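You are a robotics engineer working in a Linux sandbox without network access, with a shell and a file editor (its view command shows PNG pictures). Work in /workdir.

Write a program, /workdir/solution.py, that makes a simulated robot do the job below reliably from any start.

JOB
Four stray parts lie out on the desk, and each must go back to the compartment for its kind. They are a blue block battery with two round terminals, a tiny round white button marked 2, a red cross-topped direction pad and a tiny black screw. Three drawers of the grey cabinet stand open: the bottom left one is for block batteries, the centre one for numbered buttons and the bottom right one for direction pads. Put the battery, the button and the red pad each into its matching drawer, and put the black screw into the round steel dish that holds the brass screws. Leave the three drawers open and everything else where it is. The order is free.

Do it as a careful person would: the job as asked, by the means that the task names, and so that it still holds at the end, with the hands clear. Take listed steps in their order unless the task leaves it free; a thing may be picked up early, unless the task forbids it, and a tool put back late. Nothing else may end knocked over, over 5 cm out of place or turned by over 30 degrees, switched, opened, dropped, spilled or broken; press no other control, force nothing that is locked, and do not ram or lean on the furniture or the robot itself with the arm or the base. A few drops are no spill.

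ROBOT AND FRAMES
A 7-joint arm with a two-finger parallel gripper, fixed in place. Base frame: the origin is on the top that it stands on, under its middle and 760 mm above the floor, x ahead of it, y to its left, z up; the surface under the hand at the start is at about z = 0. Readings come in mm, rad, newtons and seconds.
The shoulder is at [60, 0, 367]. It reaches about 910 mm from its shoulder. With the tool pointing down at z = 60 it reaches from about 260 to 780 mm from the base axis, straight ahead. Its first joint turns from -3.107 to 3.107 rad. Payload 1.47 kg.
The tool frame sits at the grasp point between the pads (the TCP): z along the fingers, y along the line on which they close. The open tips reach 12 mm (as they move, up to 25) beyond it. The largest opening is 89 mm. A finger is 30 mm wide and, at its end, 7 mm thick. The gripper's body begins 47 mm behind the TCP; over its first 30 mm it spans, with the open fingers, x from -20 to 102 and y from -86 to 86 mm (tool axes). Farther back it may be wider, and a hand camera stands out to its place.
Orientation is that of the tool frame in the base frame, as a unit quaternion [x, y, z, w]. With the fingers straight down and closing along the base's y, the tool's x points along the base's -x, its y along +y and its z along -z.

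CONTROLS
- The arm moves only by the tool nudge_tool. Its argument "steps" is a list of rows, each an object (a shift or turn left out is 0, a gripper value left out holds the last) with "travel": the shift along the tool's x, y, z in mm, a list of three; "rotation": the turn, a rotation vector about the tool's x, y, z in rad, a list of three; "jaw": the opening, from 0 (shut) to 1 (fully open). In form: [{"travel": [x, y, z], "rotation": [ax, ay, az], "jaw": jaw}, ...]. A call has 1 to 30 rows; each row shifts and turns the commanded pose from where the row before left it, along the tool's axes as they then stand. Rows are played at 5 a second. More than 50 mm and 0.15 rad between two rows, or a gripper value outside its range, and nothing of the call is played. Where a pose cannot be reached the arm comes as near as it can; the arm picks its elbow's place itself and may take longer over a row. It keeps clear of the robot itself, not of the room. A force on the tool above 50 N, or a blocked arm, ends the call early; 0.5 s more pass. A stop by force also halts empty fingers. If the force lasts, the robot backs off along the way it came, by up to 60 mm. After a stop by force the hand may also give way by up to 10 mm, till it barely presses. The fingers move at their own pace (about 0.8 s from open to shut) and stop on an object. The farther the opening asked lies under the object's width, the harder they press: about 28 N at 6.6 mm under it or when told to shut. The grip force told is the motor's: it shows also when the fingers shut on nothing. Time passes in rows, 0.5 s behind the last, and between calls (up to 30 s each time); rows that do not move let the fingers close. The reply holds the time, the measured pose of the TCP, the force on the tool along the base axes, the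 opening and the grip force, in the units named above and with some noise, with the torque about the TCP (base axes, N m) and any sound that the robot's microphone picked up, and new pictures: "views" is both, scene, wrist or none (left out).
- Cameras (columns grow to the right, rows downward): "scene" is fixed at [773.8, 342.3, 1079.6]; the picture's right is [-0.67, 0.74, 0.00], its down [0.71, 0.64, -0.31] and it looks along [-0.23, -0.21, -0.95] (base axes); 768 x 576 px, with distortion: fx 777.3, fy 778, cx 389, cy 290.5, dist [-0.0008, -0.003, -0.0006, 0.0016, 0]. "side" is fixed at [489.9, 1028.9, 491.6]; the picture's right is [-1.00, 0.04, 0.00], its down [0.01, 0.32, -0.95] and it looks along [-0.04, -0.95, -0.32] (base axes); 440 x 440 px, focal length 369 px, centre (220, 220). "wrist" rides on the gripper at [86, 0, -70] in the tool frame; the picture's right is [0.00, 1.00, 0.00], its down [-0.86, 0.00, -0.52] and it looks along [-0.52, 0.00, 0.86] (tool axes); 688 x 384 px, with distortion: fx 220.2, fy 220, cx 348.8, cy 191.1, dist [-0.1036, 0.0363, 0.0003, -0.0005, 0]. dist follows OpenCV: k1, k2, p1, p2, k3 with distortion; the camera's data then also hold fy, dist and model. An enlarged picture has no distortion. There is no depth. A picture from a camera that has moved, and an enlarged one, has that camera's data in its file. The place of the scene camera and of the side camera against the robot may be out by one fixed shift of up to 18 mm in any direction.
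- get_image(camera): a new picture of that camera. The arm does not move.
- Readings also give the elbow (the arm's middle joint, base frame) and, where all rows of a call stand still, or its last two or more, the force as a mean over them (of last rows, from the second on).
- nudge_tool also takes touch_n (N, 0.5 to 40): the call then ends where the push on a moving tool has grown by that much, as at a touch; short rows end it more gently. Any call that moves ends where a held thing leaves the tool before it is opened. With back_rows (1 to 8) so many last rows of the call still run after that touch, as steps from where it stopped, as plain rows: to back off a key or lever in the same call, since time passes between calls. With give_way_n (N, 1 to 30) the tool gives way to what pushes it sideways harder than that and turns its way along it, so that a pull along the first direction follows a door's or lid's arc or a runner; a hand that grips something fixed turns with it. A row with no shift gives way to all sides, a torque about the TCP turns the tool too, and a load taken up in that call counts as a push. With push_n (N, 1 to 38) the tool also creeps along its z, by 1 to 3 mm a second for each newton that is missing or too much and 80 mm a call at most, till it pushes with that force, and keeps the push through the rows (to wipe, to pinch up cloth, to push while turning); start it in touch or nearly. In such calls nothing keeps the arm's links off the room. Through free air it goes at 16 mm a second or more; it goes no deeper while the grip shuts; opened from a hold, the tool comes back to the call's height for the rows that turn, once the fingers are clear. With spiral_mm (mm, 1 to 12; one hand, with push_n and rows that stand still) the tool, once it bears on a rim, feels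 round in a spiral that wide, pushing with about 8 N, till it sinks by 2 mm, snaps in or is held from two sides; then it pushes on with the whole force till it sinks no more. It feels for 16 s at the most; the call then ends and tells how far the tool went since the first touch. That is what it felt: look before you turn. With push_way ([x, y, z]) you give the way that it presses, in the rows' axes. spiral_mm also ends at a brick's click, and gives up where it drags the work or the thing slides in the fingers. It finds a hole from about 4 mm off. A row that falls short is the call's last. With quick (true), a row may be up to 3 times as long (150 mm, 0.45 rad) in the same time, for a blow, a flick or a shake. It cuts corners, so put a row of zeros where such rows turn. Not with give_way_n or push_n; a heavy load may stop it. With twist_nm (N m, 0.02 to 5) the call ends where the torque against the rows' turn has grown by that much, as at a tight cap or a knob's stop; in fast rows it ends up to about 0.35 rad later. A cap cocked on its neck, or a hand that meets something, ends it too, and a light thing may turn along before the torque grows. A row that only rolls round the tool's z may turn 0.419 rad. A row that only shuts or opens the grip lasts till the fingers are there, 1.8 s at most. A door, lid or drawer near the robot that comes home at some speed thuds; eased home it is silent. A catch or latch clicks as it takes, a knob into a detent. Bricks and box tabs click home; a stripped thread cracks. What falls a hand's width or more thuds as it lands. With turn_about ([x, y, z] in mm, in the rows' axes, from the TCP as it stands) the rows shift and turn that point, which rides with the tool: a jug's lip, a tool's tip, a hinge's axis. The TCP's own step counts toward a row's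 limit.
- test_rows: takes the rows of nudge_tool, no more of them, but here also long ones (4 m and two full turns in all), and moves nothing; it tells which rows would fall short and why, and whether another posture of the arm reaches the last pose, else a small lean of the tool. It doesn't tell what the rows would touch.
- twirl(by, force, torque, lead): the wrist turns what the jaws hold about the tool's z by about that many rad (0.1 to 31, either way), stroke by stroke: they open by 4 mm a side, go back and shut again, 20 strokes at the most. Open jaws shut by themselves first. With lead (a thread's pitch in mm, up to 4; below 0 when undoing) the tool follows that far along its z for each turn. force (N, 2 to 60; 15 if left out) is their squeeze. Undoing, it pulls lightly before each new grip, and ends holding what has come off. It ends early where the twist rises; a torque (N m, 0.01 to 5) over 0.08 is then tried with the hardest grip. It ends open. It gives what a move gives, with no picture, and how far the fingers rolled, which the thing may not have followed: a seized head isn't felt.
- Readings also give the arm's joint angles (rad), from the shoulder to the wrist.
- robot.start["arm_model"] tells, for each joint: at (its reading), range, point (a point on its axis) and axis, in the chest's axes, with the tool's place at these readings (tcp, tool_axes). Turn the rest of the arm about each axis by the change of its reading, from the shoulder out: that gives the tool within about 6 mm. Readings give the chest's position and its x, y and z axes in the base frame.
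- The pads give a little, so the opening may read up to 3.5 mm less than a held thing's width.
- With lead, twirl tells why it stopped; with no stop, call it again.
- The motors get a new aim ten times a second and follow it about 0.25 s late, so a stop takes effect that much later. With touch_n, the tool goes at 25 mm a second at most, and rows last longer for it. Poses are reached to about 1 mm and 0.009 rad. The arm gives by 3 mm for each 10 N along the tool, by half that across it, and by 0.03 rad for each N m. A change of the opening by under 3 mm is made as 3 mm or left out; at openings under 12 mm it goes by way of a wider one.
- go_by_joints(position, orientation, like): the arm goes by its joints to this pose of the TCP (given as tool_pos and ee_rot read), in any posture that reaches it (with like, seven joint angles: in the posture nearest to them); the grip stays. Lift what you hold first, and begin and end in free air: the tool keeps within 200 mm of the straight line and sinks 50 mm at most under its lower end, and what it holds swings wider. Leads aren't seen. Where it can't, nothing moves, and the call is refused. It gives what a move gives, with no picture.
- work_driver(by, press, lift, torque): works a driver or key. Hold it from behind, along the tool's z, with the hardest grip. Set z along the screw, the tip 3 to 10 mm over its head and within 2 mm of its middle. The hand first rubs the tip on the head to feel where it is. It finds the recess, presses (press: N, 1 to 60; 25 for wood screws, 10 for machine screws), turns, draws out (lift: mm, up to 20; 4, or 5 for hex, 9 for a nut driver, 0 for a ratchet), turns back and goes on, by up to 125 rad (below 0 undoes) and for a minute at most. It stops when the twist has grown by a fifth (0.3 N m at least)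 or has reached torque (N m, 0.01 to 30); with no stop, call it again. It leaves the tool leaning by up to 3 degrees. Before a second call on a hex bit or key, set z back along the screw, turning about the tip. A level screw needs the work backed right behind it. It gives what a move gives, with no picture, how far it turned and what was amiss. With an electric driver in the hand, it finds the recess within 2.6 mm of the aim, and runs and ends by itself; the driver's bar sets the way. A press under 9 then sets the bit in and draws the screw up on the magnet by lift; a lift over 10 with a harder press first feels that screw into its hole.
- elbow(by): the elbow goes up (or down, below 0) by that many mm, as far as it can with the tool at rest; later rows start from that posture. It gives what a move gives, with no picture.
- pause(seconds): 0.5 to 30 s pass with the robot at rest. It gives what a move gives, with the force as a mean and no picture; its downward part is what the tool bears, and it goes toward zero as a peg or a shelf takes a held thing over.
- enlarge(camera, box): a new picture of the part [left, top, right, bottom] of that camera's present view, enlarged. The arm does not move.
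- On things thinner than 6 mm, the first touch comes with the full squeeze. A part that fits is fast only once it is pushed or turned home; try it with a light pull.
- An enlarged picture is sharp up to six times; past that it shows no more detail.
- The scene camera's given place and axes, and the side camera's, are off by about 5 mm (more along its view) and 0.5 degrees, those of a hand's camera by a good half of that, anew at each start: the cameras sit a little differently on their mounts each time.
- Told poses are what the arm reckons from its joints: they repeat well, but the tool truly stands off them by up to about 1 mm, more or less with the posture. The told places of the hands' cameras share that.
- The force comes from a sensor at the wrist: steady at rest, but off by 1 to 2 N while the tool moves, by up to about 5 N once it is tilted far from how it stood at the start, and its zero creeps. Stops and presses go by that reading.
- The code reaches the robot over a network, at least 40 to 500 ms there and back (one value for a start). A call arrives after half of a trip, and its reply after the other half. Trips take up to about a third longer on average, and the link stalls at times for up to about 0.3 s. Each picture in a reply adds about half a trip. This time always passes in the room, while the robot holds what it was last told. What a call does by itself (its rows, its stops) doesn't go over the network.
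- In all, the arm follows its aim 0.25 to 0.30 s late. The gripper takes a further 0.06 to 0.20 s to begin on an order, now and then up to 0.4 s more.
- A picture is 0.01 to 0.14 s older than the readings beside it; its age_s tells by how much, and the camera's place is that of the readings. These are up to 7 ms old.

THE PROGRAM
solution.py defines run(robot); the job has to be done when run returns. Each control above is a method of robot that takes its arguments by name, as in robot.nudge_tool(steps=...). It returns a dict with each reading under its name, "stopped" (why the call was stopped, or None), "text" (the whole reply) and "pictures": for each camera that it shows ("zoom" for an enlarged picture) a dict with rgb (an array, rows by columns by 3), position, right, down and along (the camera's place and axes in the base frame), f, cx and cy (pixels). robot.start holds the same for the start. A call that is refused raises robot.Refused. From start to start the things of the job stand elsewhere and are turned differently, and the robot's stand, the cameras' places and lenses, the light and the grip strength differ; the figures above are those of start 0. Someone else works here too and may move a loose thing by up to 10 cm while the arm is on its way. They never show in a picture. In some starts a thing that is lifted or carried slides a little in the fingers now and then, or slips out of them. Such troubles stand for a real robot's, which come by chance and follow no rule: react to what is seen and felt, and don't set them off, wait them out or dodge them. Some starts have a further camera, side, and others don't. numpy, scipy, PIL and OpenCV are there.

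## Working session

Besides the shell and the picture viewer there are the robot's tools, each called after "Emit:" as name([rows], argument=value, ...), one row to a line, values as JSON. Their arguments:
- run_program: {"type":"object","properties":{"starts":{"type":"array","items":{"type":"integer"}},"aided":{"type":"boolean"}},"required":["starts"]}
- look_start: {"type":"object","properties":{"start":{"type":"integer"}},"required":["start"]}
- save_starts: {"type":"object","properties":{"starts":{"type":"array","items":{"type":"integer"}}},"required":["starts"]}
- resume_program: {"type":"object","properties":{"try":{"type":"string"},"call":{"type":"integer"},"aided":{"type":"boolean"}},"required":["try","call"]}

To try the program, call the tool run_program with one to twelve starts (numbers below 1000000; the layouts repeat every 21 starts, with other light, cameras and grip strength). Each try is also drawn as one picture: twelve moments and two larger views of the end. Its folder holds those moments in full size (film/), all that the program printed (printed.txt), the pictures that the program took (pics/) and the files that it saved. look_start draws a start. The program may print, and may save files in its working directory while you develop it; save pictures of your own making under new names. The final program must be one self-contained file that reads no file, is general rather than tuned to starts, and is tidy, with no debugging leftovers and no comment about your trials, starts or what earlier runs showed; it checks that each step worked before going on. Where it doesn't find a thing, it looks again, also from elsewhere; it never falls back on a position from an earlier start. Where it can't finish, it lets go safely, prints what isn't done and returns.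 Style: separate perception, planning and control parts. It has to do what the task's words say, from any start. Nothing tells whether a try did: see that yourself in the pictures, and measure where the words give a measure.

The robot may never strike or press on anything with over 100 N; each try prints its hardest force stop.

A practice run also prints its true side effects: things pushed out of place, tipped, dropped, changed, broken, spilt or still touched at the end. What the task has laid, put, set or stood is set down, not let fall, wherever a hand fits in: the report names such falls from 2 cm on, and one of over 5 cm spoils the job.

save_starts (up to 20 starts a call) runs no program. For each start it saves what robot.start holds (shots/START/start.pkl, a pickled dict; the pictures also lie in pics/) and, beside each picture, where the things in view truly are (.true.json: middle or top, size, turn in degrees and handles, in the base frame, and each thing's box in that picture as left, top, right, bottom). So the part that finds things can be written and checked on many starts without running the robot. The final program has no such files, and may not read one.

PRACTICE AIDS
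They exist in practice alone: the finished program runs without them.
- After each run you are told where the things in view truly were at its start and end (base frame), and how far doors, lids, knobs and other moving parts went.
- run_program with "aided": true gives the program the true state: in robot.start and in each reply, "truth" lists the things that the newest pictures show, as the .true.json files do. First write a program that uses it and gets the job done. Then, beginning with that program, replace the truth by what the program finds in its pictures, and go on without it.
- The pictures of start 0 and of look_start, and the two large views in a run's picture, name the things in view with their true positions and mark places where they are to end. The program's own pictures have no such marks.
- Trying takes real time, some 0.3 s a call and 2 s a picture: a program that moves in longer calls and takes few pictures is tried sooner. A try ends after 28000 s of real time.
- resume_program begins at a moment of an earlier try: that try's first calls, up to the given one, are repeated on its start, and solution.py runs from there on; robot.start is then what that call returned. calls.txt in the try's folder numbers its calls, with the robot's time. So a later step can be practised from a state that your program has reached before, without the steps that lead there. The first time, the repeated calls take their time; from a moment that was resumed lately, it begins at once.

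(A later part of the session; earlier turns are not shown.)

Emit:
run_program(starts=[117,118,119,120,121,122,123,124,125,126,127,128])

```text
start 117: the program ran to its end; ended at 2442 s after 1182 calls; force stops 0; side effects: spare battery on the floor; spare battery was dropped, not set down; picture: runs/041_start117/film.png
truly, at the start (base frame, mm): block battery middle [141.0, 451.0, 24.0], turned -65.0 degrees; bottom left spares cabinet drawer inside top [472.0, 401.0, 12.0], turned -90.0 degrees; face button middle [239.0, 117.0, 5.0], turned 62.0 degrees; middle middle spares cabinet drawer inside top [472.0, 285.0, 89.0], turned -90.0 degrees; red direction pad middle [293.0, 167.0, 4.0], turned -141.0 degrees; bottom right spares cabinet drawer inside top [472.0, 169.0, 12.0], turned -90.0 degrees; screw dish middle [61.0, -249.0, 12.0], turned -89.0 degrees; top left spares cabinet drawer middle [590.0, 401.0, 184.0], slid to 0.0 (shut 0.0, open 125.0); top middle spares cabinet drawer middle [590.0, 285.0, 184.0], slid to 0.0 (shut 0.0, open 125.0); face button middle [432.0, 307.0, 94.0], turned -90.0 degrees; middle middle spares cabinet drawer middle [470.0, 285.0, 107.0], slid to 120.0 (shut 0.0, open 125.0); face button middle [472.0, 307.0, 94.0], turned -90.0 degrees; face button middle [472.0, 263.0, 94.0], turned -90.0 degrees; black spare shell middle [577.0, 230.0, 620.0], turned -90.0 degrees; middle left spares cabinet drawer middle [590.0, 401.0, 107.0], slid to 0.0 (shut 0.0, open 125.0); top right spares cabinet drawer middle [590.0, 169.0, 184.0], slid to 0.0 (shut 0.0, open 125.0)
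truly, at the end (base frame, mm): block battery middle [-115.0, 577.0, -751.0], turned -90.0 degrees; bottom left spares cabinet drawer inside top [472.0, 401.0, 12.0], turned -90.0 degrees; face button middle [446.0, 286.0, 94.0], turned 172.0 degrees; middle middle spares cabinet drawer inside top [472.0, 285.0, 89.0], turned -90.0 degrees; red direction pad middle [449.0, 178.0, 20.0], turned 36.0 degrees; bottom right spares cabinet drawer inside top [472.0, 169.0, 12.0], turned -90.0 degrees; small screw middle [67.0, -256.0, 16.0], turned -34.0 degrees; screw dish middle [61.0, -249.0, 12.0], turned -89.0 degrees; brass screw middle [49.0, -264.0, 16.0], turned 95.0 degrees; brass screw middle [74.0, -251.0, 16.0], turned -35.0 degrees; brass screw middle [50.0, -246.0, 16.0], turned -155.0 degrees; brass screw middle [72.0, -235.0, 16.0], turned -105.0 degrees; black precision screwdriver middle [247.0, -387.0, 9.0], turned 161.0 degrees; grey-faced rumble motor middle [288.0, -332.0, 12.0], turned -86.0 degrees; red battery lead middle [313.0, -338.0, 34.0]; pouch battery middle [297.0, -305.0, 13.0], turned -62.0 degrees
truly, parts that move: top left spares cabinet drawer slides from 0 (shut) to 125 (open) mm: 0 at the start, 0 to 0 on the way, 0 at the end; top middle spares cabinet drawer slides from 0 (shut) to 125 (open) mm: 0 at the start, 0 to 0 on the way, 0 at the end; middle middle spares cabinet drawer slides from 0 (shut) to 125 (open) mm: 120 at the start, 120 to 120 on the way, 120 at the end; middle left spares cabinet drawer slides from 0 (shut) to 125 (open) mm: 0 at the start, 0 to 0 on the way, 0 at the end; top right spares cabinet drawer slides from 0 (shut) to 125 (open) mm: 0 at the start, 0 to 0 on the way, 0 at the end; bottom right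 spares cabinet drawer slides from 0 (shut) to 125 (open) mm: 120 at the start, 120 to 120 on the way, 120 at the end; bottom left spares cabinet drawer slides from 0 (shut) to 125 (open) mm: 120 at the start, 120 to 120 on the way, 120 at the end; isopropyl alcohol spray trigger turns from 0 (shut) to 20 (open) degrees: -0 at the start, -0 to -0 on the way, -0 at the end
battery: the part slipped out of the fingers
battery: it was not found
battery: it was not found
battery: it was not found
battery: it was not found
battery: it was not found
battery: it was not found
battery: it was not found
battery: it was not found
could not look everywhere: no clear way leads there
battery: it was not found
battery: it was not found
battery: it was not found
button: put away
pad: the fingers closed to 0.0 mm instead of 25 mm
pad: put away
screw: put away
not done: battery

start 118: the program ran to its end; ended at 820 s after 284 calls; force stops 0; side effects: none; picture: runs/041_start118/film.png
truly, at the start (base frame, mm): block battery middle [665.0, 72.0, 24.0], turned 1.0 degrees; face button middle [501.0, 163.0, 5.0], turned 170.0 degrees; middle middle spares cabinet drawer inside top [712.0, 45.0, 89.0], turned -135.0 degrees; red direction pad middle [430.0, 44.0, 4.0], turned -172.0 degrees; bottom right spares cabinet drawer inside top [630.0, -37.0, 12.0], turned -135.0 degrees; screw dish middle [301.0, 62.0, 12.0], turned -3.0 degrees; soda crystals tub middle [465.0, -352.0, 664.0], turned -135.0 degrees; isopropyl alcohol spray trigger middle [482.0, -330.0, 180.0], turned to -0.0 degrees (shut 0.0, open 20.0); top right spares cabinet drawer middle [713.0, -121.0, 184.0], slid to 0.0 (shut 0.0, open 125.0); white cell pack middle [441.0, -13.0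, 5.0], turned -132.0 degrees; blue cell pack middle [473.0, -40.0, 5.0], turned -140.0 degrees
truly, at the end (base frame, mm): block battery middle [802.0, 139.0, 36.0], turned -33.0 degrees; bottom left spares cabinet drawer inside top [794.0, 127.0, 12.0], turned -135.0 degrees; face button middle [694.0, 67.0, 94.0], turned -108.0 degrees; red direction pad middle [630.0, -46.0, 16.0], turned 12.0 degrees; bottom right spares cabinet drawer inside top [629.0, -36.0, 12.0], turned -135.0 degrees; small screw middle [305.0, 68.0, 16.0], turned -167.0 degrees; screw dish middle [301.0, 62.0, 12.0], turned -3.0 degrees; brass screw middle [304.0, 75.0, 16.0], turned 51.0 degrees; brass screw middle [298.0, 52.0, 16.0], turned -69.0 degrees; brass screw middle [288.0, 74.0, 16.0], turned -19.0 degrees; brass screw middle [315.0, 49.0, 16.0], turned -179.0 degrees; white cell pack middle [441.0, -13.0, 5.0], turned -132.0 degrees; blue cell pack middle [479.0, -40.0, 5.0], turned -140.0 degrees; black cell pack middle [506.0, -67.0, 5.0], turned -129.0 degrees; blue pry tool middle [291.0, -191.0, 4.0], turned -128.0 degrees; silver-faced rumble motor middle [198.0, -242.0, 12.0], turned -139.0 degrees
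truly, parts that move: isopropyl alcohol spray trigger turns from 0 (shut) to 20 (open) degrees: -0 at the start, -0 to -0 on the way, -0 at the end; top right spares cabinet drawer slides from 0 (shut) to 125 (open) mm: 0 at the start, 0 to 0 on the way, 0 at the end; middle middle spares cabinet drawer slides from 0 (shut) to 125 (open) mm: 120 at the start, 120 to 120 on the way, 120 at the end; bottom right spares cabinet drawer slides from 0 (shut) to 125 (open) mm: 120 at the start, 87.2 to 121 on the way, 121 at the end; middle right spares cabinet drawer slides from 0 (shut) to 125 (open) mm: 0 at the start, 0 to 0 on the way, 0 at the end; charge key slides from 0 (shut) to 2 (open) mm: -0 at the start, -0 to -0 on the way, -0 at the end; bottom left spares cabinet drawer slides from 0 (shut) to 125 (open) mm: 120 at the start, 119.9 to 120 on the way, 119.9 at the end; top left spares cabinet drawer slides from 0 (shut) to 125 (open) mm: 0 at the start, 0 to 0 on the way, 0 at the end
battery: it cannot be carried straight from where it lies
battery: the arm was stopped (stopped in row 7: the arm was blocked (hand on something outside); the commanded pose is now the measured one)
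battery: it cannot be carried straight from where it lies
battery: put away
button: put away
pad: its drawer is not fully open
pad: put away
screw: put away
all four parts are put away

start 119: the program ran to its end; ended at 463 s after 223 calls; force stops 0; side effects: none; picture: runs/041_start119/film.png
truly, at the start (base frame, mm): block battery middle [667.0, 113.0, 24.0], turned 13.0 degrees; bottom left spares cabinet drawer inside top [829.0, 162.0, 12.0], turned -135.0 degrees; face button middle [381.0, 165.0, 5.0], turned 26.0 degrees; middle middle spares cabinet drawer inside top [747.0, 80.0, 89.0], turned -135.0 degrees; red direction pad middle [494.0, 127.0, 4.0], turned -18.0 degrees; bottom right spares cabinet drawer inside top [665.0, -2.0, 12.0], turned -135.0 degrees; screw dish middle [177.0, 139.0, 12.0], turned -108.0 degrees
truly, at the end (base frame, mm): block battery middle [828.0, 182.0, 36.0], turned 45.0 degrees; bottom left spares cabinet drawer inside top [829.0, 163.0, 12.0], turned -135.0 degrees; face button middle [719.0, 109.0, 94.0], turned -111.0 degrees; middle middle spares cabinet drawer inside top [747.0, 80.0, 89.0], turned -135.0 degrees; red direction pad middle [638.0, 12.0, 16.0], turned 72.0 degrees; bottom right spares cabinet drawer inside top [665.0, -2.0, 12.0], turned -135.0 degrees; small screw middle [167.0, 147.0, 16.0], turned 68.0 degrees; screw dish middle [177.0, 139.0, 12.0], turned -108.0 degrees; brass screw middle [192.0, 150.0, 16.0], turned 151.0 degrees; brass screw middle [189.0, 133.0, 16.0], turned -54.0 degrees; brass screw middle [170.0, 148.0, 16.0], turned 68.0 degrees; brass screw middle [161.0, 129.0, 16.0], turned 76.0 degrees; repair card middle [396.0, 424.0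, 0.0], turned -135.0 degrees; white cell pack middle [476.0, 22.0, 5.0], turned -132.0 degrees; blue cell pack middle [508.0, -5.0, 5.0], turned -140.0 degrees; blue pry tool middle [326.0, -156.0, 4.0], turned -128.0 degrees
truly, parts that move: top right spares cabinet drawer slides from 0 (shut) to 125 (open) mm: 0 at the start, 0 to 0 on the way, 0 at the end; bottom right spares cabinet drawer slides from 0 (shut) to 125 (open) mm: 120 at the start, 120 to 120 on the way, 120 at the end; isopropyl alcohol spray trigger turns from 0 (shut) to 20 (open) degrees: -0 at the start, -0 to -0 on the way, -0 at the end; charge key slides from 0 (shut) to 2 (open) mm: -0 at the start, -0 to -0 on the way, -0 at the end; middle middle spares cabinet drawer slides from 0 (shut) to 125 (open) mm: 120 at the start, 120 to 120 on the way, 120 at the end; bottom left spares cabinet drawer slides from 0 (shut) to 125 (open) mm: 120 at the start, 120 to 120.2 on the way, 120.2 at the end; top left spares cabinet drawer slides from 0 (shut) to 125 (open) mm: 0 at the start, 0 to 0 on the way, 0 at the end; left trigger turns from 0 (shut) to 18 (open) degrees: -0 at the start, -0 to -0 on the way, -0 at the end
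battery: put away
button: the fingers closed to 0.0 mm instead of 10 mm
button: the part slipped out of the fingers
button: put away
pad: put away
screw: put away
all four parts are put away

start 120: the program ran to its end; ended at 709 s after 286 calls; force stops 0; side effects: none; picture: runs/041_start120/film.png
truly, at the start (base frame, mm): block battery middle [430.0, 211.0, 24.0], turned 102.0 degrees; face button middle [398.0, 237.0, 5.0], turned -79.0 degrees; red direction pad middle [513.0, 107.0, 4.0], turned -69.0 degrees; bottom right spares cabinet drawer inside top [665.0, -2.0, 12.0], turned -135.0 degrees; screw dish middle [299.0, 54.0, 12.0], turned -53.0 degrees; repair card middle [396.0, 424.0, 0.0], turned -135.0 degrees
truly, at the end (base frame, mm): block battery middle [835.0, 174.0, 36.0], turned -138.0 degrees; red direction pad middle [645.0, 15.0, 16.0], turned 23.0 degrees; bottom right spares cabinet drawer inside top [665.0, -2.0, 12.0], turned -135.0 degrees; small screw middle [300.0, 51.0, 18.0], turned 129.0 degrees; screw dish middle [299.0, 54.0, 12.0], turned -53.0 degrees; brass screw middle [289.0, 50.0, 16.0], turned -119.0 degrees; brass screw middle [311.0, 61.0, 16.0], turned 1.0 degrees; brass screw middle [298.0, 35.0, 16.0], turned 131.0 degrees; brass screw middle [300.0, 72.0, 16.0], turned -69.0 degrees; white cell pack middle [476.0, 22.0, 5.0], turned -132.0 degrees; blue pry tool middle [326.0, -156.0, 4.0], turned -128.0 degrees; blue cell pack middle [508.0, -5.0, 5.0], turned -140.0 degrees; black cell pack middle [541.0, -32.0, 5.0], turned -129.0 degrees; silver-faced rumble motor middle [233.0, -207.0, 12.0], turned -139.0 degrees; pouch battery middle [207.0, -214.0, 13.0], turned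 -107.0 degrees; work mat middle [212.0, -216.0, 2.0], turned -135.0 degrees
truly, parts that move: top right spares cabinet drawer slides from 0 (shut) to 125 (open) mm: 0 at the start, 0 to 0 on the way, 0 at the end; bottom right spares cabinet drawer slides from 0 (shut) to 125 (open) mm: 120 at the start, 120 to 120 on the way, 120 at the end; isopropyl alcohol spray trigger turns from 0 (shut) to 20 (open) degrees: -0 at the start, -0 to -0 on the way, -0 at the end; middle middle spares cabinet drawer slides from 0 (shut) to 125 (open) mm: 120 at the start, 120 to 120 on the way, 120 at the end; charge key slides from 0 (shut) to 2 (open) mm: -0 at the start, -0 to -0 on the way, -0 at the end; store key slides from 0 (shut) to 2 (open) mm: -0 at the start, -0 to -0 on the way, -0 at the end; bottom left spares cabinet drawer slides from 0 (shut) to 125 (open) mm: 120 at the start, 119.8 to 120 on the way, 119.9 at the end; top left spares cabinet drawer slides from 0 (shut) to 125 (open) mm: 0 at the start, 0 to 0 on the way, 0 at the end
battery: the part slipped out of the fingers
battery: it cannot be carried straight from where it lies
battery: the part slipped out of the fingers
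battery: the part slipped out of the fingers
battery: the part slipped out of the fingers
battery: put away
button: put away
pad: put away
screw: put away
all four parts are put away

start 121: the program ran to its end; ended at 3400 s after 1481 calls; force stops 0; side effects: face button was dropped, not set down; face button was let fall 8 cm into its place; picture: runs/041_start121/film.png
truly, at the start (base frame, mm): block battery middle [258.0, 455.0, 24.0], turned 55.0 degrees; bottom left spares cabinet drawer inside top [471.0, 401.0, 12.0], turned -90.0 degrees; face button middle [203.0, 104.0, 5.0], turned -158.0 degrees; middle middle spares cabinet drawer inside top [471.0, 285.0, 89.0], turned -90.0 degrees; red direction pad middle [254.0, 115.0, 4.0], turned 171.0 degrees; bottom right spares cabinet drawer inside top [471.0, 169.0, 12.0], turned -90.0 degrees; screw dish middle [114.0, -232.0, 12.0], turned -15.0 degrees; blue spare shell middle [577.0, 40.0, 620.0], turned -90.0 degrees; black spare shell middle [577.0, 230.0, 620.0], turned -90.0 degrees; isopropyl alcohol spray trigger middle [574.0, -143.0, 180.0], turned to -0.0 degrees (shut 0.0, open 20.0); top right spares cabinet drawer middle [590.0, 169.0, 184.0], slid to 0.0 (shut 0.0, open 125.0); cell charger plug middle [688.0, -30.0, 140.0], turned -90.0 degrees; middle right spares cabinet drawer middle [590.0, 169.0, 107.0], slid to 0.0 (shut 0.0, open 125.0); top middle spares cabinet drawer middle [590.0, 285.0, 184.0], slid to 0.0 (shut 0.0, open 125.0)
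truly, at the end (base frame, mm): block battery middle [452.0, 388.0, 36.0], turned -51.0 degrees; bottom left spares cabinet drawer inside top [471.0, 401.0, 12.0], turned -90.0 degrees; face button middle [536.0, 299.0, 94.0], turned 155.0 degrees; middle middle spares cabinet drawer inside top [472.0, 285.0, 89.0], turned -90.0 degrees; red direction pad middle [455.0, 183.0, 16.0], turned -18.0 degrees; bottom right spares cabinet drawer inside top [471.0, 169.0, 12.0], turned -90.0 degrees; small screw middle [119.0, -242.0, 16.0], turned 95.0 degrees; screw dish middle [114.0, -232.0, 12.0], turned -15.0 degrees; brass screw middle [125.0, -248.0, 16.0], turned 169.0 degrees; brass screw middle [109.0, -242.0, 16.0], turned -81.0 degrees; brass screw middle [120.0, -220.0, 16.0], turned 39.0 degrees; right motor lead middle [301.0, -346.0, 32.0]; red battery lead middle [314.0, -338.0, 34.0]; grey-faced rumble motor middle [289.0, -332.0, 12.0], turned -86.0 degrees; pouch battery middle [297.0, -305.0, 13.0], turned -62.0 degrees; black precision screwdriver middle [247.0, -387.0, 9.0], turned 161.0 degrees
truly, parts that move: isopropyl alcohol spray trigger turns from 0 (shut) to 20 (open) degrees: -0 at the start, -0 to -0 on the way, -0 at the end; top right spares cabinet drawer slides from 0 (shut) to 125 (open) mm: 0 at the start, 0 to 0 on the way, 0 at the end; middle right spares cabinet drawer slides from 0 (shut) to 125 (open) mm: 0 at the start, 0 to 0 on the way, 0 at the end; top middle spares cabinet drawer slides from 0 (shut) to 125 (open) mm: 0 at the start, 0 to 0 on the way, 0 at the end; left trigger turns from 0 (shut) to 18 (open) degrees: -0 at the start, -0 to -0 on the way, -0 at the end; right trigger turns from 0 (shut) to 18 (open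) degrees: -0 at the start, -0 to -0 on the way, -0 at the end; left bumper button slides from 0 (shut) to 1 (open) mm: -0 at the start, -0 to -0 on the way, -0 at the end; charge key slides from 0 (shut) to 2 (open) mm: -0 at the start, -0 to -0 on the way, -0 at the end
battery: put away
button: the part slipped out of the fingers
button: it was not found
button: it was not found
could not look everywhere: no clear way leads there
button: it was not found
button: it was not found
button: it was not found
button: it was not found
button: it was not found
button: it was not found
could not look everywhere: no clear way leads there
button: it was not found
button: it was not found
button: it was not found
pad: put away
screw: put away
not done: button

start 122: the program ran to its end; ended at 486 s after 193 calls; force stops 0; side effects: none; picture: runs/041_start122/film.png
truly, at the start (base frame, mm): block battery middle [721.0, -173.0, 24.0], turned 85.0 degrees; bottom left spares cabinet drawer inside top [701.0, -472.0, 12.0], turned -180.0 degrees; face button middle [528.0, -194.0, 5.0], turned -7.0 degrees; middle middle spares cabinet drawer inside top [585.0, -472.0, 89.0], turned -180.0 degrees; red direction pad middle [336.0, -270.0, 4.0], turned -63.0 degrees; bottom right spares cabinet drawer inside top [469.0, -472.0, 12.0], turned -180.0 degrees; screw dish middle [212.0, -120.0, 12.0], turned 111.0 degrees; isopropyl alcohol spray trigger middle [157.0, -574.0, 180.0], turned to -0.0 degrees (shut 0.0, open 20.0); left trigger middle [15.0, -391.0, 40.0], turned to -0.0 degrees (shut 0.0, open 18.0); blue pry tool middle [120.0, -341.0, 4.0], turned -173.0 degrees; controller rear shell middle [88.0, -434.0, 12.0], turned -138.0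 degrees; left bumper button middle [5.0, -391.0, 23.0], slid to -0.0 (shut 0.0, open 1.0); charge key middle [234.0, -496.0, 27.0], slid to -0.0 (shut 0.0, open 2.0); opened game controller middle [-21.0, -341.0, 32.0], turned 163.0 degrees; isopropyl alcohol spray middle [157.0, -605.0, 112.0], turned -90.0 degrees; silver-faced rumble motor middle [19.0, -311.0, 12.0], turned 176.0 degrees
truly, at the end (base frame, mm): block battery middle [681.0, -445.0, 36.0], turned 10.0 degrees; bottom left spares cabinet drawer inside top [701.0, -471.0, 12.0], turned -180.0 degrees; face button middle [584.0, -439.0, 94.0], turned 70.0 degrees; middle middle spares cabinet drawer inside top [585.0, -472.0, 89.0], turned -180.0 degrees; red direction pad middle [460.0, -461.0, 16.0], turned 133.0 degrees; bottom right spares cabinet drawer inside top [469.0, -472.0, 12.0], turned -180.0 degrees; small screw middle [226.0, -138.0, 16.0], turned 54.0 degrees; screw dish middle [212.0, -120.0, 12.0], turned 111.0 degrees; brass screw middle [223.0, -119.0, 16.0], turned 44.0 degrees; brass screw middle [206.0, -137.0, 16.0], turned 94.0 degrees; brass screw middle [199.0, -122.0, 16.0], turned 164.0 degrees; brass screw middle [218.0, -102.0, 16.0], turned -66.0 degrees; white cell pack middle [352.0, -321.0, 5.0], turned -177.0 degrees; blue cell pack middle [356.0, -363.0, 5.0], turned 175.0 degrees; blue pry tool middle [120.0, -341.0, 4.0], turned -173.0 degrees; black cell pack middle [360.0, -405.0, 5.0], turned -174.0 degrees
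truly, parts that move: isopropyl alcohol spray trigger turns from 0 (shut) to 20 (open) degrees: -0 at the start, -0 to -0 on the way, -0 at the end; left trigger turns from 0 (shut) to 18 (open) degrees: -0 at the start, -0 to -0 on the way, -0 at the end; left bumper button slides from 0 (shut) to 1 (open) mm: -0 at the start, -0 to -0 on the way, -0 at the end; charge key slides from 0 (shut) to 2 (open) mm: -0 at the start, -0 to -0 on the way, -0 at the end; bottom right spares cabinet drawer slides from 0 (shut) to 125 (open) mm: 120 at the start, 120 to 120 on the way, 120 at the end; middle middle spares cabinet drawer slides from 0 (shut) to 125 (open) mm: 120 at the start, 120 to 120 on the way, 120 at the end; top right spares cabinet drawer slides from 0 (shut) to 125 (open) mm: 0 at the start, 0 to 0 on the way, 0 at the end; bottom left spares cabinet drawer slides from 0 (shut) to 125 (open) mm: 120 at the start, 120 to 120.2 on the way, 120.2 at the end
battery: put away
button: the fingers closed to 0.0 mm instead of 10 mm
button: put away
pad: put away
screw: put away
all four parts are put away

start 123: the program ran to its end; ended at 737 s after 315 calls; force stops 0; side effects: none; picture: runs/041_start123/film.png
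truly, at the start (base frame, mm): block battery middle [689.0, 17.0, 24.0], turned -74.0 degrees; face button middle [498.0, 161.0, 5.0], turned 136.0 degrees; middle middle spares cabinet drawer inside top [712.0, 45.0, 89.0], turned -135.0 degrees; red direction pad middle [460.0, 61.0, 4.0], turned 39.0 degrees; bottom right spares cabinet drawer inside top [630.0, -37.0, 12.0], turned -135.0 degrees; screw dish middle [279.0, 184.0, 12.0], turned -56.0 degrees; white cell pack middle [441.0, -13.0, 5.0], turned -132.0 degrees; blue cell pack middle [473.0, -40.0, 5.0], turned -140.0 degrees; black cell pack middle [506.0, -67.0, 5.0], turned -129.0 degrees; middle middle spares cabinet drawer middle [711.0, 46.0, 107.0], slid to 120.0 (shut 0.0, open 125.0); top right spares cabinet drawer middle [713.0, -121.0, 184.0], slid to 0.0 (shut 0.0, open 125.0); bottom right spares cabinet drawer middle [629.0, -36.0, 30.0], slid to 120.0 (shut 0.0, open 125.0)
truly, at the end (base frame, mm): block battery middle [796.0, 129.0, 25.0], turned 116.0 degrees; face button middle [679.0, 75.0, 94.0], turned -122.0 degrees; red direction pad middle [609.0, -20.0, 16.0], turned 120.0 degrees; small screw middle [281.0, 181.0, 16.0], turned 38.0 degrees; screw dish middle [279.0, 184.0, 12.0], turned -56.0 degrees; brass screw middle [268.0, 180.0, 16.0], turned -122.0 degrees; brass screw middle [280.0, 202.0, 16.0], turned -72.0 degrees; repair card middle [361.0, 389.0, 0.0], turned -135.0 degrees; white cell pack middle [441.0, -13.0, 5.0], turned -132.0 degrees; blue cell pack middle [473.0, -40.0, 5.0], turned -140.0 degrees; black cell pack middle [506.0, -67.0, 5.0], turned -129.0 degrees; open ink pad middle [530.0, 417.0, 6.0], turned -135.0 degrees; rubber stamp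 middle [474.0, 502.0, 39.0], turned -135.0 degrees; blue pry tool middle [291.0, -191.0, 4.0], turned -128.0 degrees; bottom right spares cabinet drawer middle [628.0, -36.0, 30.0], slid to 120.4 (shut 0.0, open 125.0)
truly, parts that move: middle middle spares cabinet drawer slides from 0 (shut) to 125 (open) mm: 120 at the start, 12.9 to 120.8 on the way, 116.7 at the end; top right spares cabinet drawer slides from 0 (shut) to 125 (open) mm: 0 at the start, 0 to 0 on the way, 0 at the end; bottom right spares cabinet drawer slides from 0 (shut) to 125 (open) mm: 120 at the start, 12 to 120.4 on the way, 120.4 at the end; middle right spares cabinet drawer slides from 0 (shut) to 125 (open) mm: 0 at the start, 0 to 0 on the way, 0 at the end; isopropyl alcohol spray trigger turns from 0 (shut) to 20 (open) degrees: -0 at the start, -0 to -0 on the way, -0 at the end; charge key slides from 0 (shut) to 2 (open) mm: -0 at the start, -0 to -0 on the way, -0 at the end; top middle spares cabinet drawer slides from 0 (shut) to 125 (open) mm: 0 at the start, 0 to 0 on the way, 0 at the end; bottom left spares cabinet drawer slides from 0 (shut) to 125 (open) mm: 120 at the start, 120 to 120 on the way, 120 at the end
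battery: it cannot be carried straight from where it lies
battery: the part slipped out of the fingers
battery: put away
button: the fingers closed to 0.0 mm instead of 10 mm
button: put away
pad: put away
screw: put away
all four parts are put away

start 124: the program ran to its end; ended at 475 s after 183 calls; force stops 0; side effects: none; picture: runs/041_start124/film.png
truly, at the start (base frame, mm): block battery middle [539.0, 327.0, 24.0], turned 111.0 degrees; bottom left spares cabinet drawer inside top [794.0, 127.0, 12.0], turned -135.0 degrees; face button middle [344.0, 170.0, 5.0], turned 43.0 degrees; middle middle spares cabinet drawer inside top [712.0, 45.0, 89.0], turned -135.0 degrees; red direction pad middle [471.0, 54.0, 4.0], turned 78.0 degrees; bottom right spares cabinet drawer inside top [630.0, -37.0, 12.0], turned -135.0 degrees; screw dish middle [262.0, 89.0, 12.0], turned 68.0 degrees
truly, at the end (base frame, mm): block battery middle [794.0, 138.0, 36.0], turned -45.0 degrees; bottom left spares cabinet drawer inside top [794.0, 127.0, 12.0], turned -135.0 degrees; face button middle [689.0, 68.0, 94.0], turned 120.0 degrees; middle middle spares cabinet drawer inside top [712.0, 45.0, 89.0], turned -135.0 degrees; red direction pad middle [621.0, -53.0, 16.0], turned -155.0 degrees; bottom right spares cabinet drawer inside top [630.0, -37.0, 12.0], turned -135.0 degrees; small screw middle [259.0, 88.0, 16.0], turned 97.0 degrees; screw dish middle [262.0, 89.0, 12.0], turned 68.0 degrees; brass screw middle [278.0, 98.0, 16.0], turned -108.0 degrees; brass screw middle [270.0, 83.0, 16.0], turned 2.0 degrees; brass screw middle [250.0, 96.0, 16.0], turned 122.0 degrees; brass screw middle [246.0, 80.0, 16.0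], turned 52.0 degrees; white cell pack middle [441.0, -13.0, 5.0], turned -132.0 degrees; blue cell pack middle [473.0, -40.0, 5.0], turned -140.0 degrees; black cell pack middle [506.0, -67.0, 5.0], turned -129.0 degrees
truly, parts that move: top right spares cabinet drawer slides from 0 (shut) to 125 (open) mm: 0 at the start, 0 to 0 on the way, 0 at the end; middle middle spares cabinet drawer slides from 0 (shut) to 125 (open) mm: 120 at the start, 120 to 120 on the way, 120 at the end; bottom right spares cabinet drawer slides from 0 (shut) to 125 (open) mm: 120 at the start, 120 to 120 on the way, 120 at the end; bottom left spares cabinet drawer slides from 0 (shut) to 125 (open) mm: 120 at the start, 120 to 120 on the way, 120 at the end; top left spares cabinet drawer slides from 0 (shut) to 125 (open) mm: 0 at the start, 0 to 0 on the way, 0 at the end; isopropyl alcohol spray trigger turns from 0 (shut) to 20 (open) degrees: -0 at the start, -0 to -0 on the way, -0 at the end; charge key slides from 0 (shut) to 2 (open) mm: -0 at the start, -0 to -0 on the way, -0 at the end; top middle spares cabinet drawer slides from 0 (shut) to 125 (open) mm: 0 at the start, 0 to 0 on the way, 0 at the end
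battery: put away
button: put away
pad: put away
screw: put away
all four parts are put away

start 125: the program ran to its end; ended at 492 s after 199 calls; force stops 0; side effects: face button was dropped, not set down; face button was let fall 8 cm into its place; picture: runs/041_start125/film.png
truly, at the start (base frame, mm): block battery middle [474.0, 349.0, 24.0], turned -89.0 degrees; bottom left spares cabinet drawer inside top [829.0, 233.0, 12.0], turned -135.0 degrees; face button middle [392.0, 178.0, 5.0], turned 84.0 degrees; middle middle spares cabinet drawer inside top [747.0, 151.0, 89.0], turned -135.0 degrees; red direction pad middle [472.0, 173.0, 4.0], turned -137.0 degrees; bottom right spares cabinet drawer inside top [665.0, 69.0, 12.0], turned -135.0 degrees; screw dish middle [221.0, 140.0, 12.0], turned -172.0 degrees; repair card middle [396.0, 495.0, 0.0], turned -135.0 degrees; rubber stamp middle [509.0, 608.0, 39.0], turned -135.0 degrees
truly, at the end (base frame, mm): block battery middle [795.0, 250.0, 36.0], turned -142.0 degrees; bottom left spares cabinet drawer inside top [829.0, 233.0, 12.0], turned -135.0 degrees; face button middle [739.0, 139.0, 94.0], turned 114.0 degrees; middle middle spares cabinet drawer inside top [747.0, 151.0, 89.0], turned -135.0 degrees; red direction pad middle [676.0, 74.0, 16.0], turned -44.0 degrees; bottom right spares cabinet drawer inside top [665.0, 69.0, 12.0], turned -135.0 degrees; small screw middle [223.0, 150.0, 16.0], turned 131.0 degrees; screw dish middle [221.0, 140.0, 12.0], turned -172.0 degrees; brass screw middle [236.0, 131.0, 16.0], turned 172.0 degrees; brass screw middle [220.0, 126.0, 16.0], turned -118.0 degrees; brass screw middle [204.0, 150.0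, 16.0], turned 12.0 degrees; white cell pack middle [476.0, 93.0, 5.0], turned -132.0 degrees; blue pry tool middle [326.0, -85.0, 4.0], turned -128.0 degrees; silver-faced rumble motor middle [233.0, -136.0, 12.0], turned -139.0 degrees; left motor lead middle [238.0, -145.0, 29.0]; left motor plug middle [243.0, -151.0, 35.0], turned -152.0 degrees
truly, parts that move: isopropyl alcohol spray trigger turns from 0 (shut) to 20 (open) degrees: -0 at the start, -0 to -0 on the way, -0 at the end; top right spares cabinet drawer slides from 0 (shut) to 125 (open) mm: 0 at the start, 0 to 0 on the way, 0 at the end; charge key slides from 0 (shut) to 2 (open) mm: -0 at the start, -0 to -0 on the way, -0 at the end; bottom right spares cabinet drawer slides from 0 (shut) to 125 (open) mm: 120 at the start, 120 to 120 on the way, 120 at the end; store key slides from 0 (shut) to 2 (open) mm: -0 at the start, -0 to -0 on the way, -0 at the end; middle middle spares cabinet drawer slides from 0 (shut) to 125 (open) mm: 120 at the start, 120 to 120 on the way, 120 at the end; bottom left spares cabinet drawer slides from 0 (shut) to 125 (open) mm: 120 at the start, 120 to 120.2 on the way, 120.2 at the end; top left spares cabinet drawer slides from 0 (shut) to 125 (open) mm: 0 at the start, 0 to 0 on the way, 0 at the end
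battery: put away
button: the part slipped out of the fingers
button: the part slipped out of the fingers
button: put away
pad: the part slipped out of the fingers
pad: put away
screw: put away
all four parts are put away

start 126: the program ran to its end; ended at 441 s after 187 calls; force stops 0; side effects: none; picture: runs/041_start126/film.png
truly, at the start (base frame, mm): block battery middle [570.0, 397.0, 24.0], turned 11.0 degrees; bottom left spares cabinet drawer inside top [864.0, 198.0, 12.0], turned -135.0 degrees; face button middle [454.0, 144.0, 5.0], turned 61.0 degrees; middle middle spares cabinet drawer inside top [782.0, 116.0, 89.0], turned -135.0 degrees; red direction pad middle [591.0, 93.0, 4.0], turned -26.0 degrees; bottom right spares cabinet drawer inside top [700.0, 34.0, 12.0], turned -135.0 degrees; screw dish middle [245.0, 188.0, 12.0], turned 125.0 degrees; isopropyl alcohol spray trigger middle [552.0, -260.0, 180.0], turned to -0.0 degrees (shut 0.0, open 20.0); soda crystals tub middle [536.0, -281.0, 664.0], turned -135.0 degrees; left trigger middle [322.0, -231.0, 40.0], turned to -0.0 degrees (shut 0.0, open 18.0); wireless mouse box middle [387.0, -430.0, 705.0], turned -135.0 degrees; opened game controller middle [261.0, -221.0, 32.0], turned -152.0 degrees; right trigger middle [238.0, -276.0, 40.0], turned to -0.0 degrees (shut 0.0, open 18.0); lid middle [536.0, -281.0, 716.0], turned -135.0 degrees; silver-faced rumble motor middle [268.0, -171.0, 12.0], turned -139.0 degrees; right bumper button middle [245.0, -275.0, 23.0], slid to -0.0 (shut 0.0, open 1.0)
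truly, at the end (base frame, mm): block battery middle [844.0, 211.0, 25.0], turned -55.0 degrees; bottom left spares cabinet drawer inside top [865.0, 197.0, 12.0], turned -135.0 degrees; face button middle [755.0, 149.0, 94.0], turned 171.0 degrees; middle middle spares cabinet drawer inside top [782.0, 116.0, 89.0], turned -135.0 degrees; red direction pad middle [691.0, 40.0, 16.0], turned -159.0 degrees; bottom right spares cabinet drawer inside top [700.0, 34.0, 12.0], turned -135.0 degrees; small screw middle [244.0, 194.0, 16.0], turned 108.0 degrees; screw dish middle [245.0, 188.0, 12.0], turned 125.0 degrees; brass screw middle [255.0, 192.0, 16.0], turned 59.0 degrees; brass screw middle [244.0, 170.0, 16.0], turned 109.0 degrees; white cell pack middle [511.0, 57.0, 5.0], turned -132.0 degrees; blue pry tool middle [362.0, -121.0, 4.0], turned -128.0 degrees; repair card middle [431.0, 460.0, 0.0], turned -135.0 degrees; blue cell pack middle [544.0, 30.0, 5.0], turned -140.0 degrees; silver-faced rumble motor middle [268.0, -171.0, 12.0], turned -139.0 degrees; pouch battery middle [242.0, -179.0, 13.0], turned -107.0 degrees
truly, parts that move: isopropyl alcohol spray trigger turns from 0 (shut) to 20 (open) degrees: -0 at the start, -0 to -0 on the way, -0 at the end; left trigger turns from 0 (shut) to 18 (open) degrees: -0 at the start, -0 to -0 on the way, -0 at the end; right trigger turns from 0 (shut) to 18 (open) degrees: -0 at the start, -0 to -0 on the way, -0 at the end; right bumper button slides from 0 (shut) to 1 (open) mm: -0 at the start, -0 to -0 on the way, -0 at the end; charge key slides from 0 (shut) to 2 (open) mm: -0 at the start, -0 to -0 on the way, -0 at the end; store key slides from 0 (shut) to 2 (open) mm: -0 at the start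, -0 to -0 on the way, -0 at the end; top right spares cabinet drawer slides from 0 (shut) to 125 (open) mm: 0 at the start, 0 to 0 on the way, 0 at the end; middle middle spares cabinet drawer slides from 0 (shut) to 125 (open) mm: 120 at the start, 120 to 120 on the way, 120 at the end
battery: it cannot be carried straight from where it lies
battery: put away
button: put away
pad: put away
screw: put away
all four parts are put away

start 127: the program ran to its end; ended at 502 s after 221 calls; force stops 0; side effects: none; picture: runs/041_start127/film.png
truly, at the start (base frame, mm): block battery middle [609.0, 420.0, 24.0], turned 47.0 degrees; bottom left spares cabinet drawer inside top [829.0, 162.0, 12.0], turned -135.0 degrees; face button middle [426.0, 216.0, 5.0], turned 54.0 degrees; middle middle spares cabinet drawer inside top [747.0, 80.0, 89.0], turned -135.0 degrees; red direction pad middle [489.0, 96.0, 4.0], turned 9.0 degrees; bottom right spares cabinet drawer inside top [665.0, -2.0, 12.0], turned -135.0 degrees; screw dish middle [189.0, 158.0, 12.0], turned -23.0 degrees; isopropyl alcohol spray trigger middle [517.0, -295.0, 180.0], turned to -0.0 degrees (shut 0.0, open 20.0); blue spare shell middle [648.0, -167.0, 620.0], turned -135.0 degrees; top right spares cabinet drawer middle [749.0, -85.0, 184.0], slid to 0.0 (shut 0.0, open 125.0); charge key middle [516.0, -185.0, 27.0], slid to -0.0 (shut 0.0, open 2.0); blue cell pack middle [508.0, -5.0, 5.0], turned -140.0 degrees; white cell pack middle [476.0, 22.0, 5.0], turned -132.0 degrees; soda crystals tub middle [501.0, -317.0, 664.0], turned -135.0 degrees; black cell pack middle [541.0, -32.0, 5.0], turned -129.0 degrees; store key middle [535.0, -204.0,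 27.0], slid to -0.0 (shut 0.0, open 2.0)
truly, at the end (base frame, mm): block battery middle [792.0, 169.0, 36.0], turned -47.0 degrees; bottom left spares cabinet drawer inside top [829.0, 163.0, 12.0], turned -135.0 degrees; face button middle [718.0, 107.0, 94.0], turned -163.0 degrees; middle middle spares cabinet drawer inside top [747.0, 80.0, 89.0], turned -135.0 degrees; red direction pad middle [646.0, 3.0, 16.0], turned 70.0 degrees; bottom right spares cabinet drawer inside top [665.0, -2.0, 12.0], turned -135.0 degrees; small screw middle [192.0, 164.0, 16.0], turned -78.0 degrees; screw dish middle [189.0, 158.0, 12.0], turned -23.0 degrees; brass screw middle [197.0, 170.0, 16.0], turned 31.0 degrees; brass screw middle [181.0, 174.0, 16.0], turned -39.0 degrees; brass screw middle [198.0, 141.0, 16.0], turned 161.0 degrees; white cell pack middle [476.0, 22.0, 5.0], turned -132.0 degrees
truly, parts that move: isopropyl alcohol spray trigger turns from 0 (shut) to 20 (open) degrees: -0 at the start, -0 to -0 on the way, -0 at the end; top right spares cabinet drawer slides from 0 (shut) to 125 (open) mm: 0 at the start, 0 to 0 on the way, 0 at the end; charge key slides from 0 (shut) to 2 (open) mm: -0 at the start, -0 to -0 on the way, -0 at the end; store key slides from 0 (shut) to 2 (open) mm: -0 at the start, -0 to -0 on the way, -0 at the end; left trigger turns from 0 (shut) to 18 (open) degrees: -0 at the start, -0 to -0 on the way, -0 at the end; bottom right spares cabinet drawer slides from 0 (shut) to 125 (open) mm: 120 at the start, 120 to 120 on the way, 120 at the end; middle middle spares cabinet drawer slides from 0 (shut) to 125 (open) mm: 120 at the start, 120 to 120.1 on the way, 120.1 at the end; bottom left spares cabinet drawer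 slides from 0 (shut) to 125 (open) mm: 120 at the start, 120 to 120.1 on the way, 120.1 at the end
battery: put away
button: the fingers closed to 0.0 mm instead of 10 mm
button: the part slipped out of the fingers
button: put away
pad: put away
screw: put away
all four parts are put away

start 128: the program ran to its end; ended at 381 s after 178 calls; force stops 0; side effects: none; picture: runs/041_start128/film.png
truly, at the start (base frame, mm): block battery middle [508.0, 274.0, 24.0], turned 33.0 degrees; bottom left spares cabinet drawer inside top [794.0, 198.0, 12.0], turned -135.0 degrees; face button middle [380.0, 235.0, 5.0], turned 30.0 degrees; middle middle spares cabinet drawer inside top [712.0, 116.0, 89.0], turned -135.0 degrees; red direction pad middle [466.0, 185.0, 4.0], turned 152.0 degrees; bottom right spares cabinet drawer inside top [630.0, 34.0, 12.0], turned -135.0 degrees; screw dish middle [320.0, 128.0, 12.0], turned 2.0 degrees; repair card middle [361.0, 460.0, 0.0], turned -135.0 degrees
truly, at the end (base frame, mm): block battery middle [801.0, 210.0, 36.0], turned 154.0 degrees; bottom left spares cabinet drawer inside top [794.0, 198.0, 12.0], turned -135.0 degrees; face button middle [676.0, 148.0, 94.0], turned 127.0 degrees; middle middle spares cabinet drawer inside top [712.0, 116.0, 89.0], turned -135.0 degrees; red direction pad middle [612.0, 55.0, 20.0], turned -127.0 degrees; bottom right spares cabinet drawer inside top [630.0, 34.0, 12.0], turned -135.0 degrees; small screw middle [326.0, 127.0, 16.0], turned -119.0 degrees; screw dish middle [320.0, 128.0, 12.0], turned 2.0 degrees; brass screw middle [318.0, 117.0, 16.0], turned -65.0 degrees; brass screw middle [335.0, 116.0, 16.0], turned -175.0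 degrees; brass screw middle [322.0, 141.0, 16.0], turned 55.0 degrees; brass screw middle [306.0, 139.0, 16.0], turned -15.0 degrees; white cell pack middle [441.0, 57.0, 5.0], turned -132.0 degrees; blue cell pack middle [473.0, 30.0, 5.0], turned -140.0 degrees; black cell pack middle [506.0, 4.0, 5.0], turned -129.0 degrees; blue pry tool middle [291.0, -121.0, 4.0], turned -128.0 degrees
truly, parts that move: middle middle spares cabinet drawer slides from 0 (shut) to 125 (open) mm: 120 at the start, 120 to 120 on the way, 120 at the end; bottom right spares cabinet drawer slides from 0 (shut) to 125 (open) mm: 120 at the start, 120 to 120 on the way, 120 at the end; top right spares cabinet drawer slides from 0 (shut) to 125 (open) mm: 0 at the start, 0 to 0 on the way, 0 at the end; isopropyl alcohol spray trigger turns from 0 (shut) to 20 (open) degrees: -0 at the start, -0 to -0 on the way, -0 at the end; charge key slides from 0 (shut) to 2 (open) mm: -0 at the start, -0 to -0 on the way, -0 at the end; bottom left spares cabinet drawer slides from 0 (shut) to 125 (open) mm: 120 at the start, 120 to 120 on the way, 120 at the end; top left spares cabinet drawer slides from 0 (shut) to 125 (open) mm: 0 at the start, 0 to 0 on the way, 0 at the end; middle left spares cabinet drawer slides from 0 (shut) to 125 (open) mm: 0 at the start, 0 to 0 on the way, 0 at the end
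battery: put away
button: the fingers closed to 0.0 mm instead of 10 mm
button: put away
pad: put away
screw: put away
all four parts are put away
```

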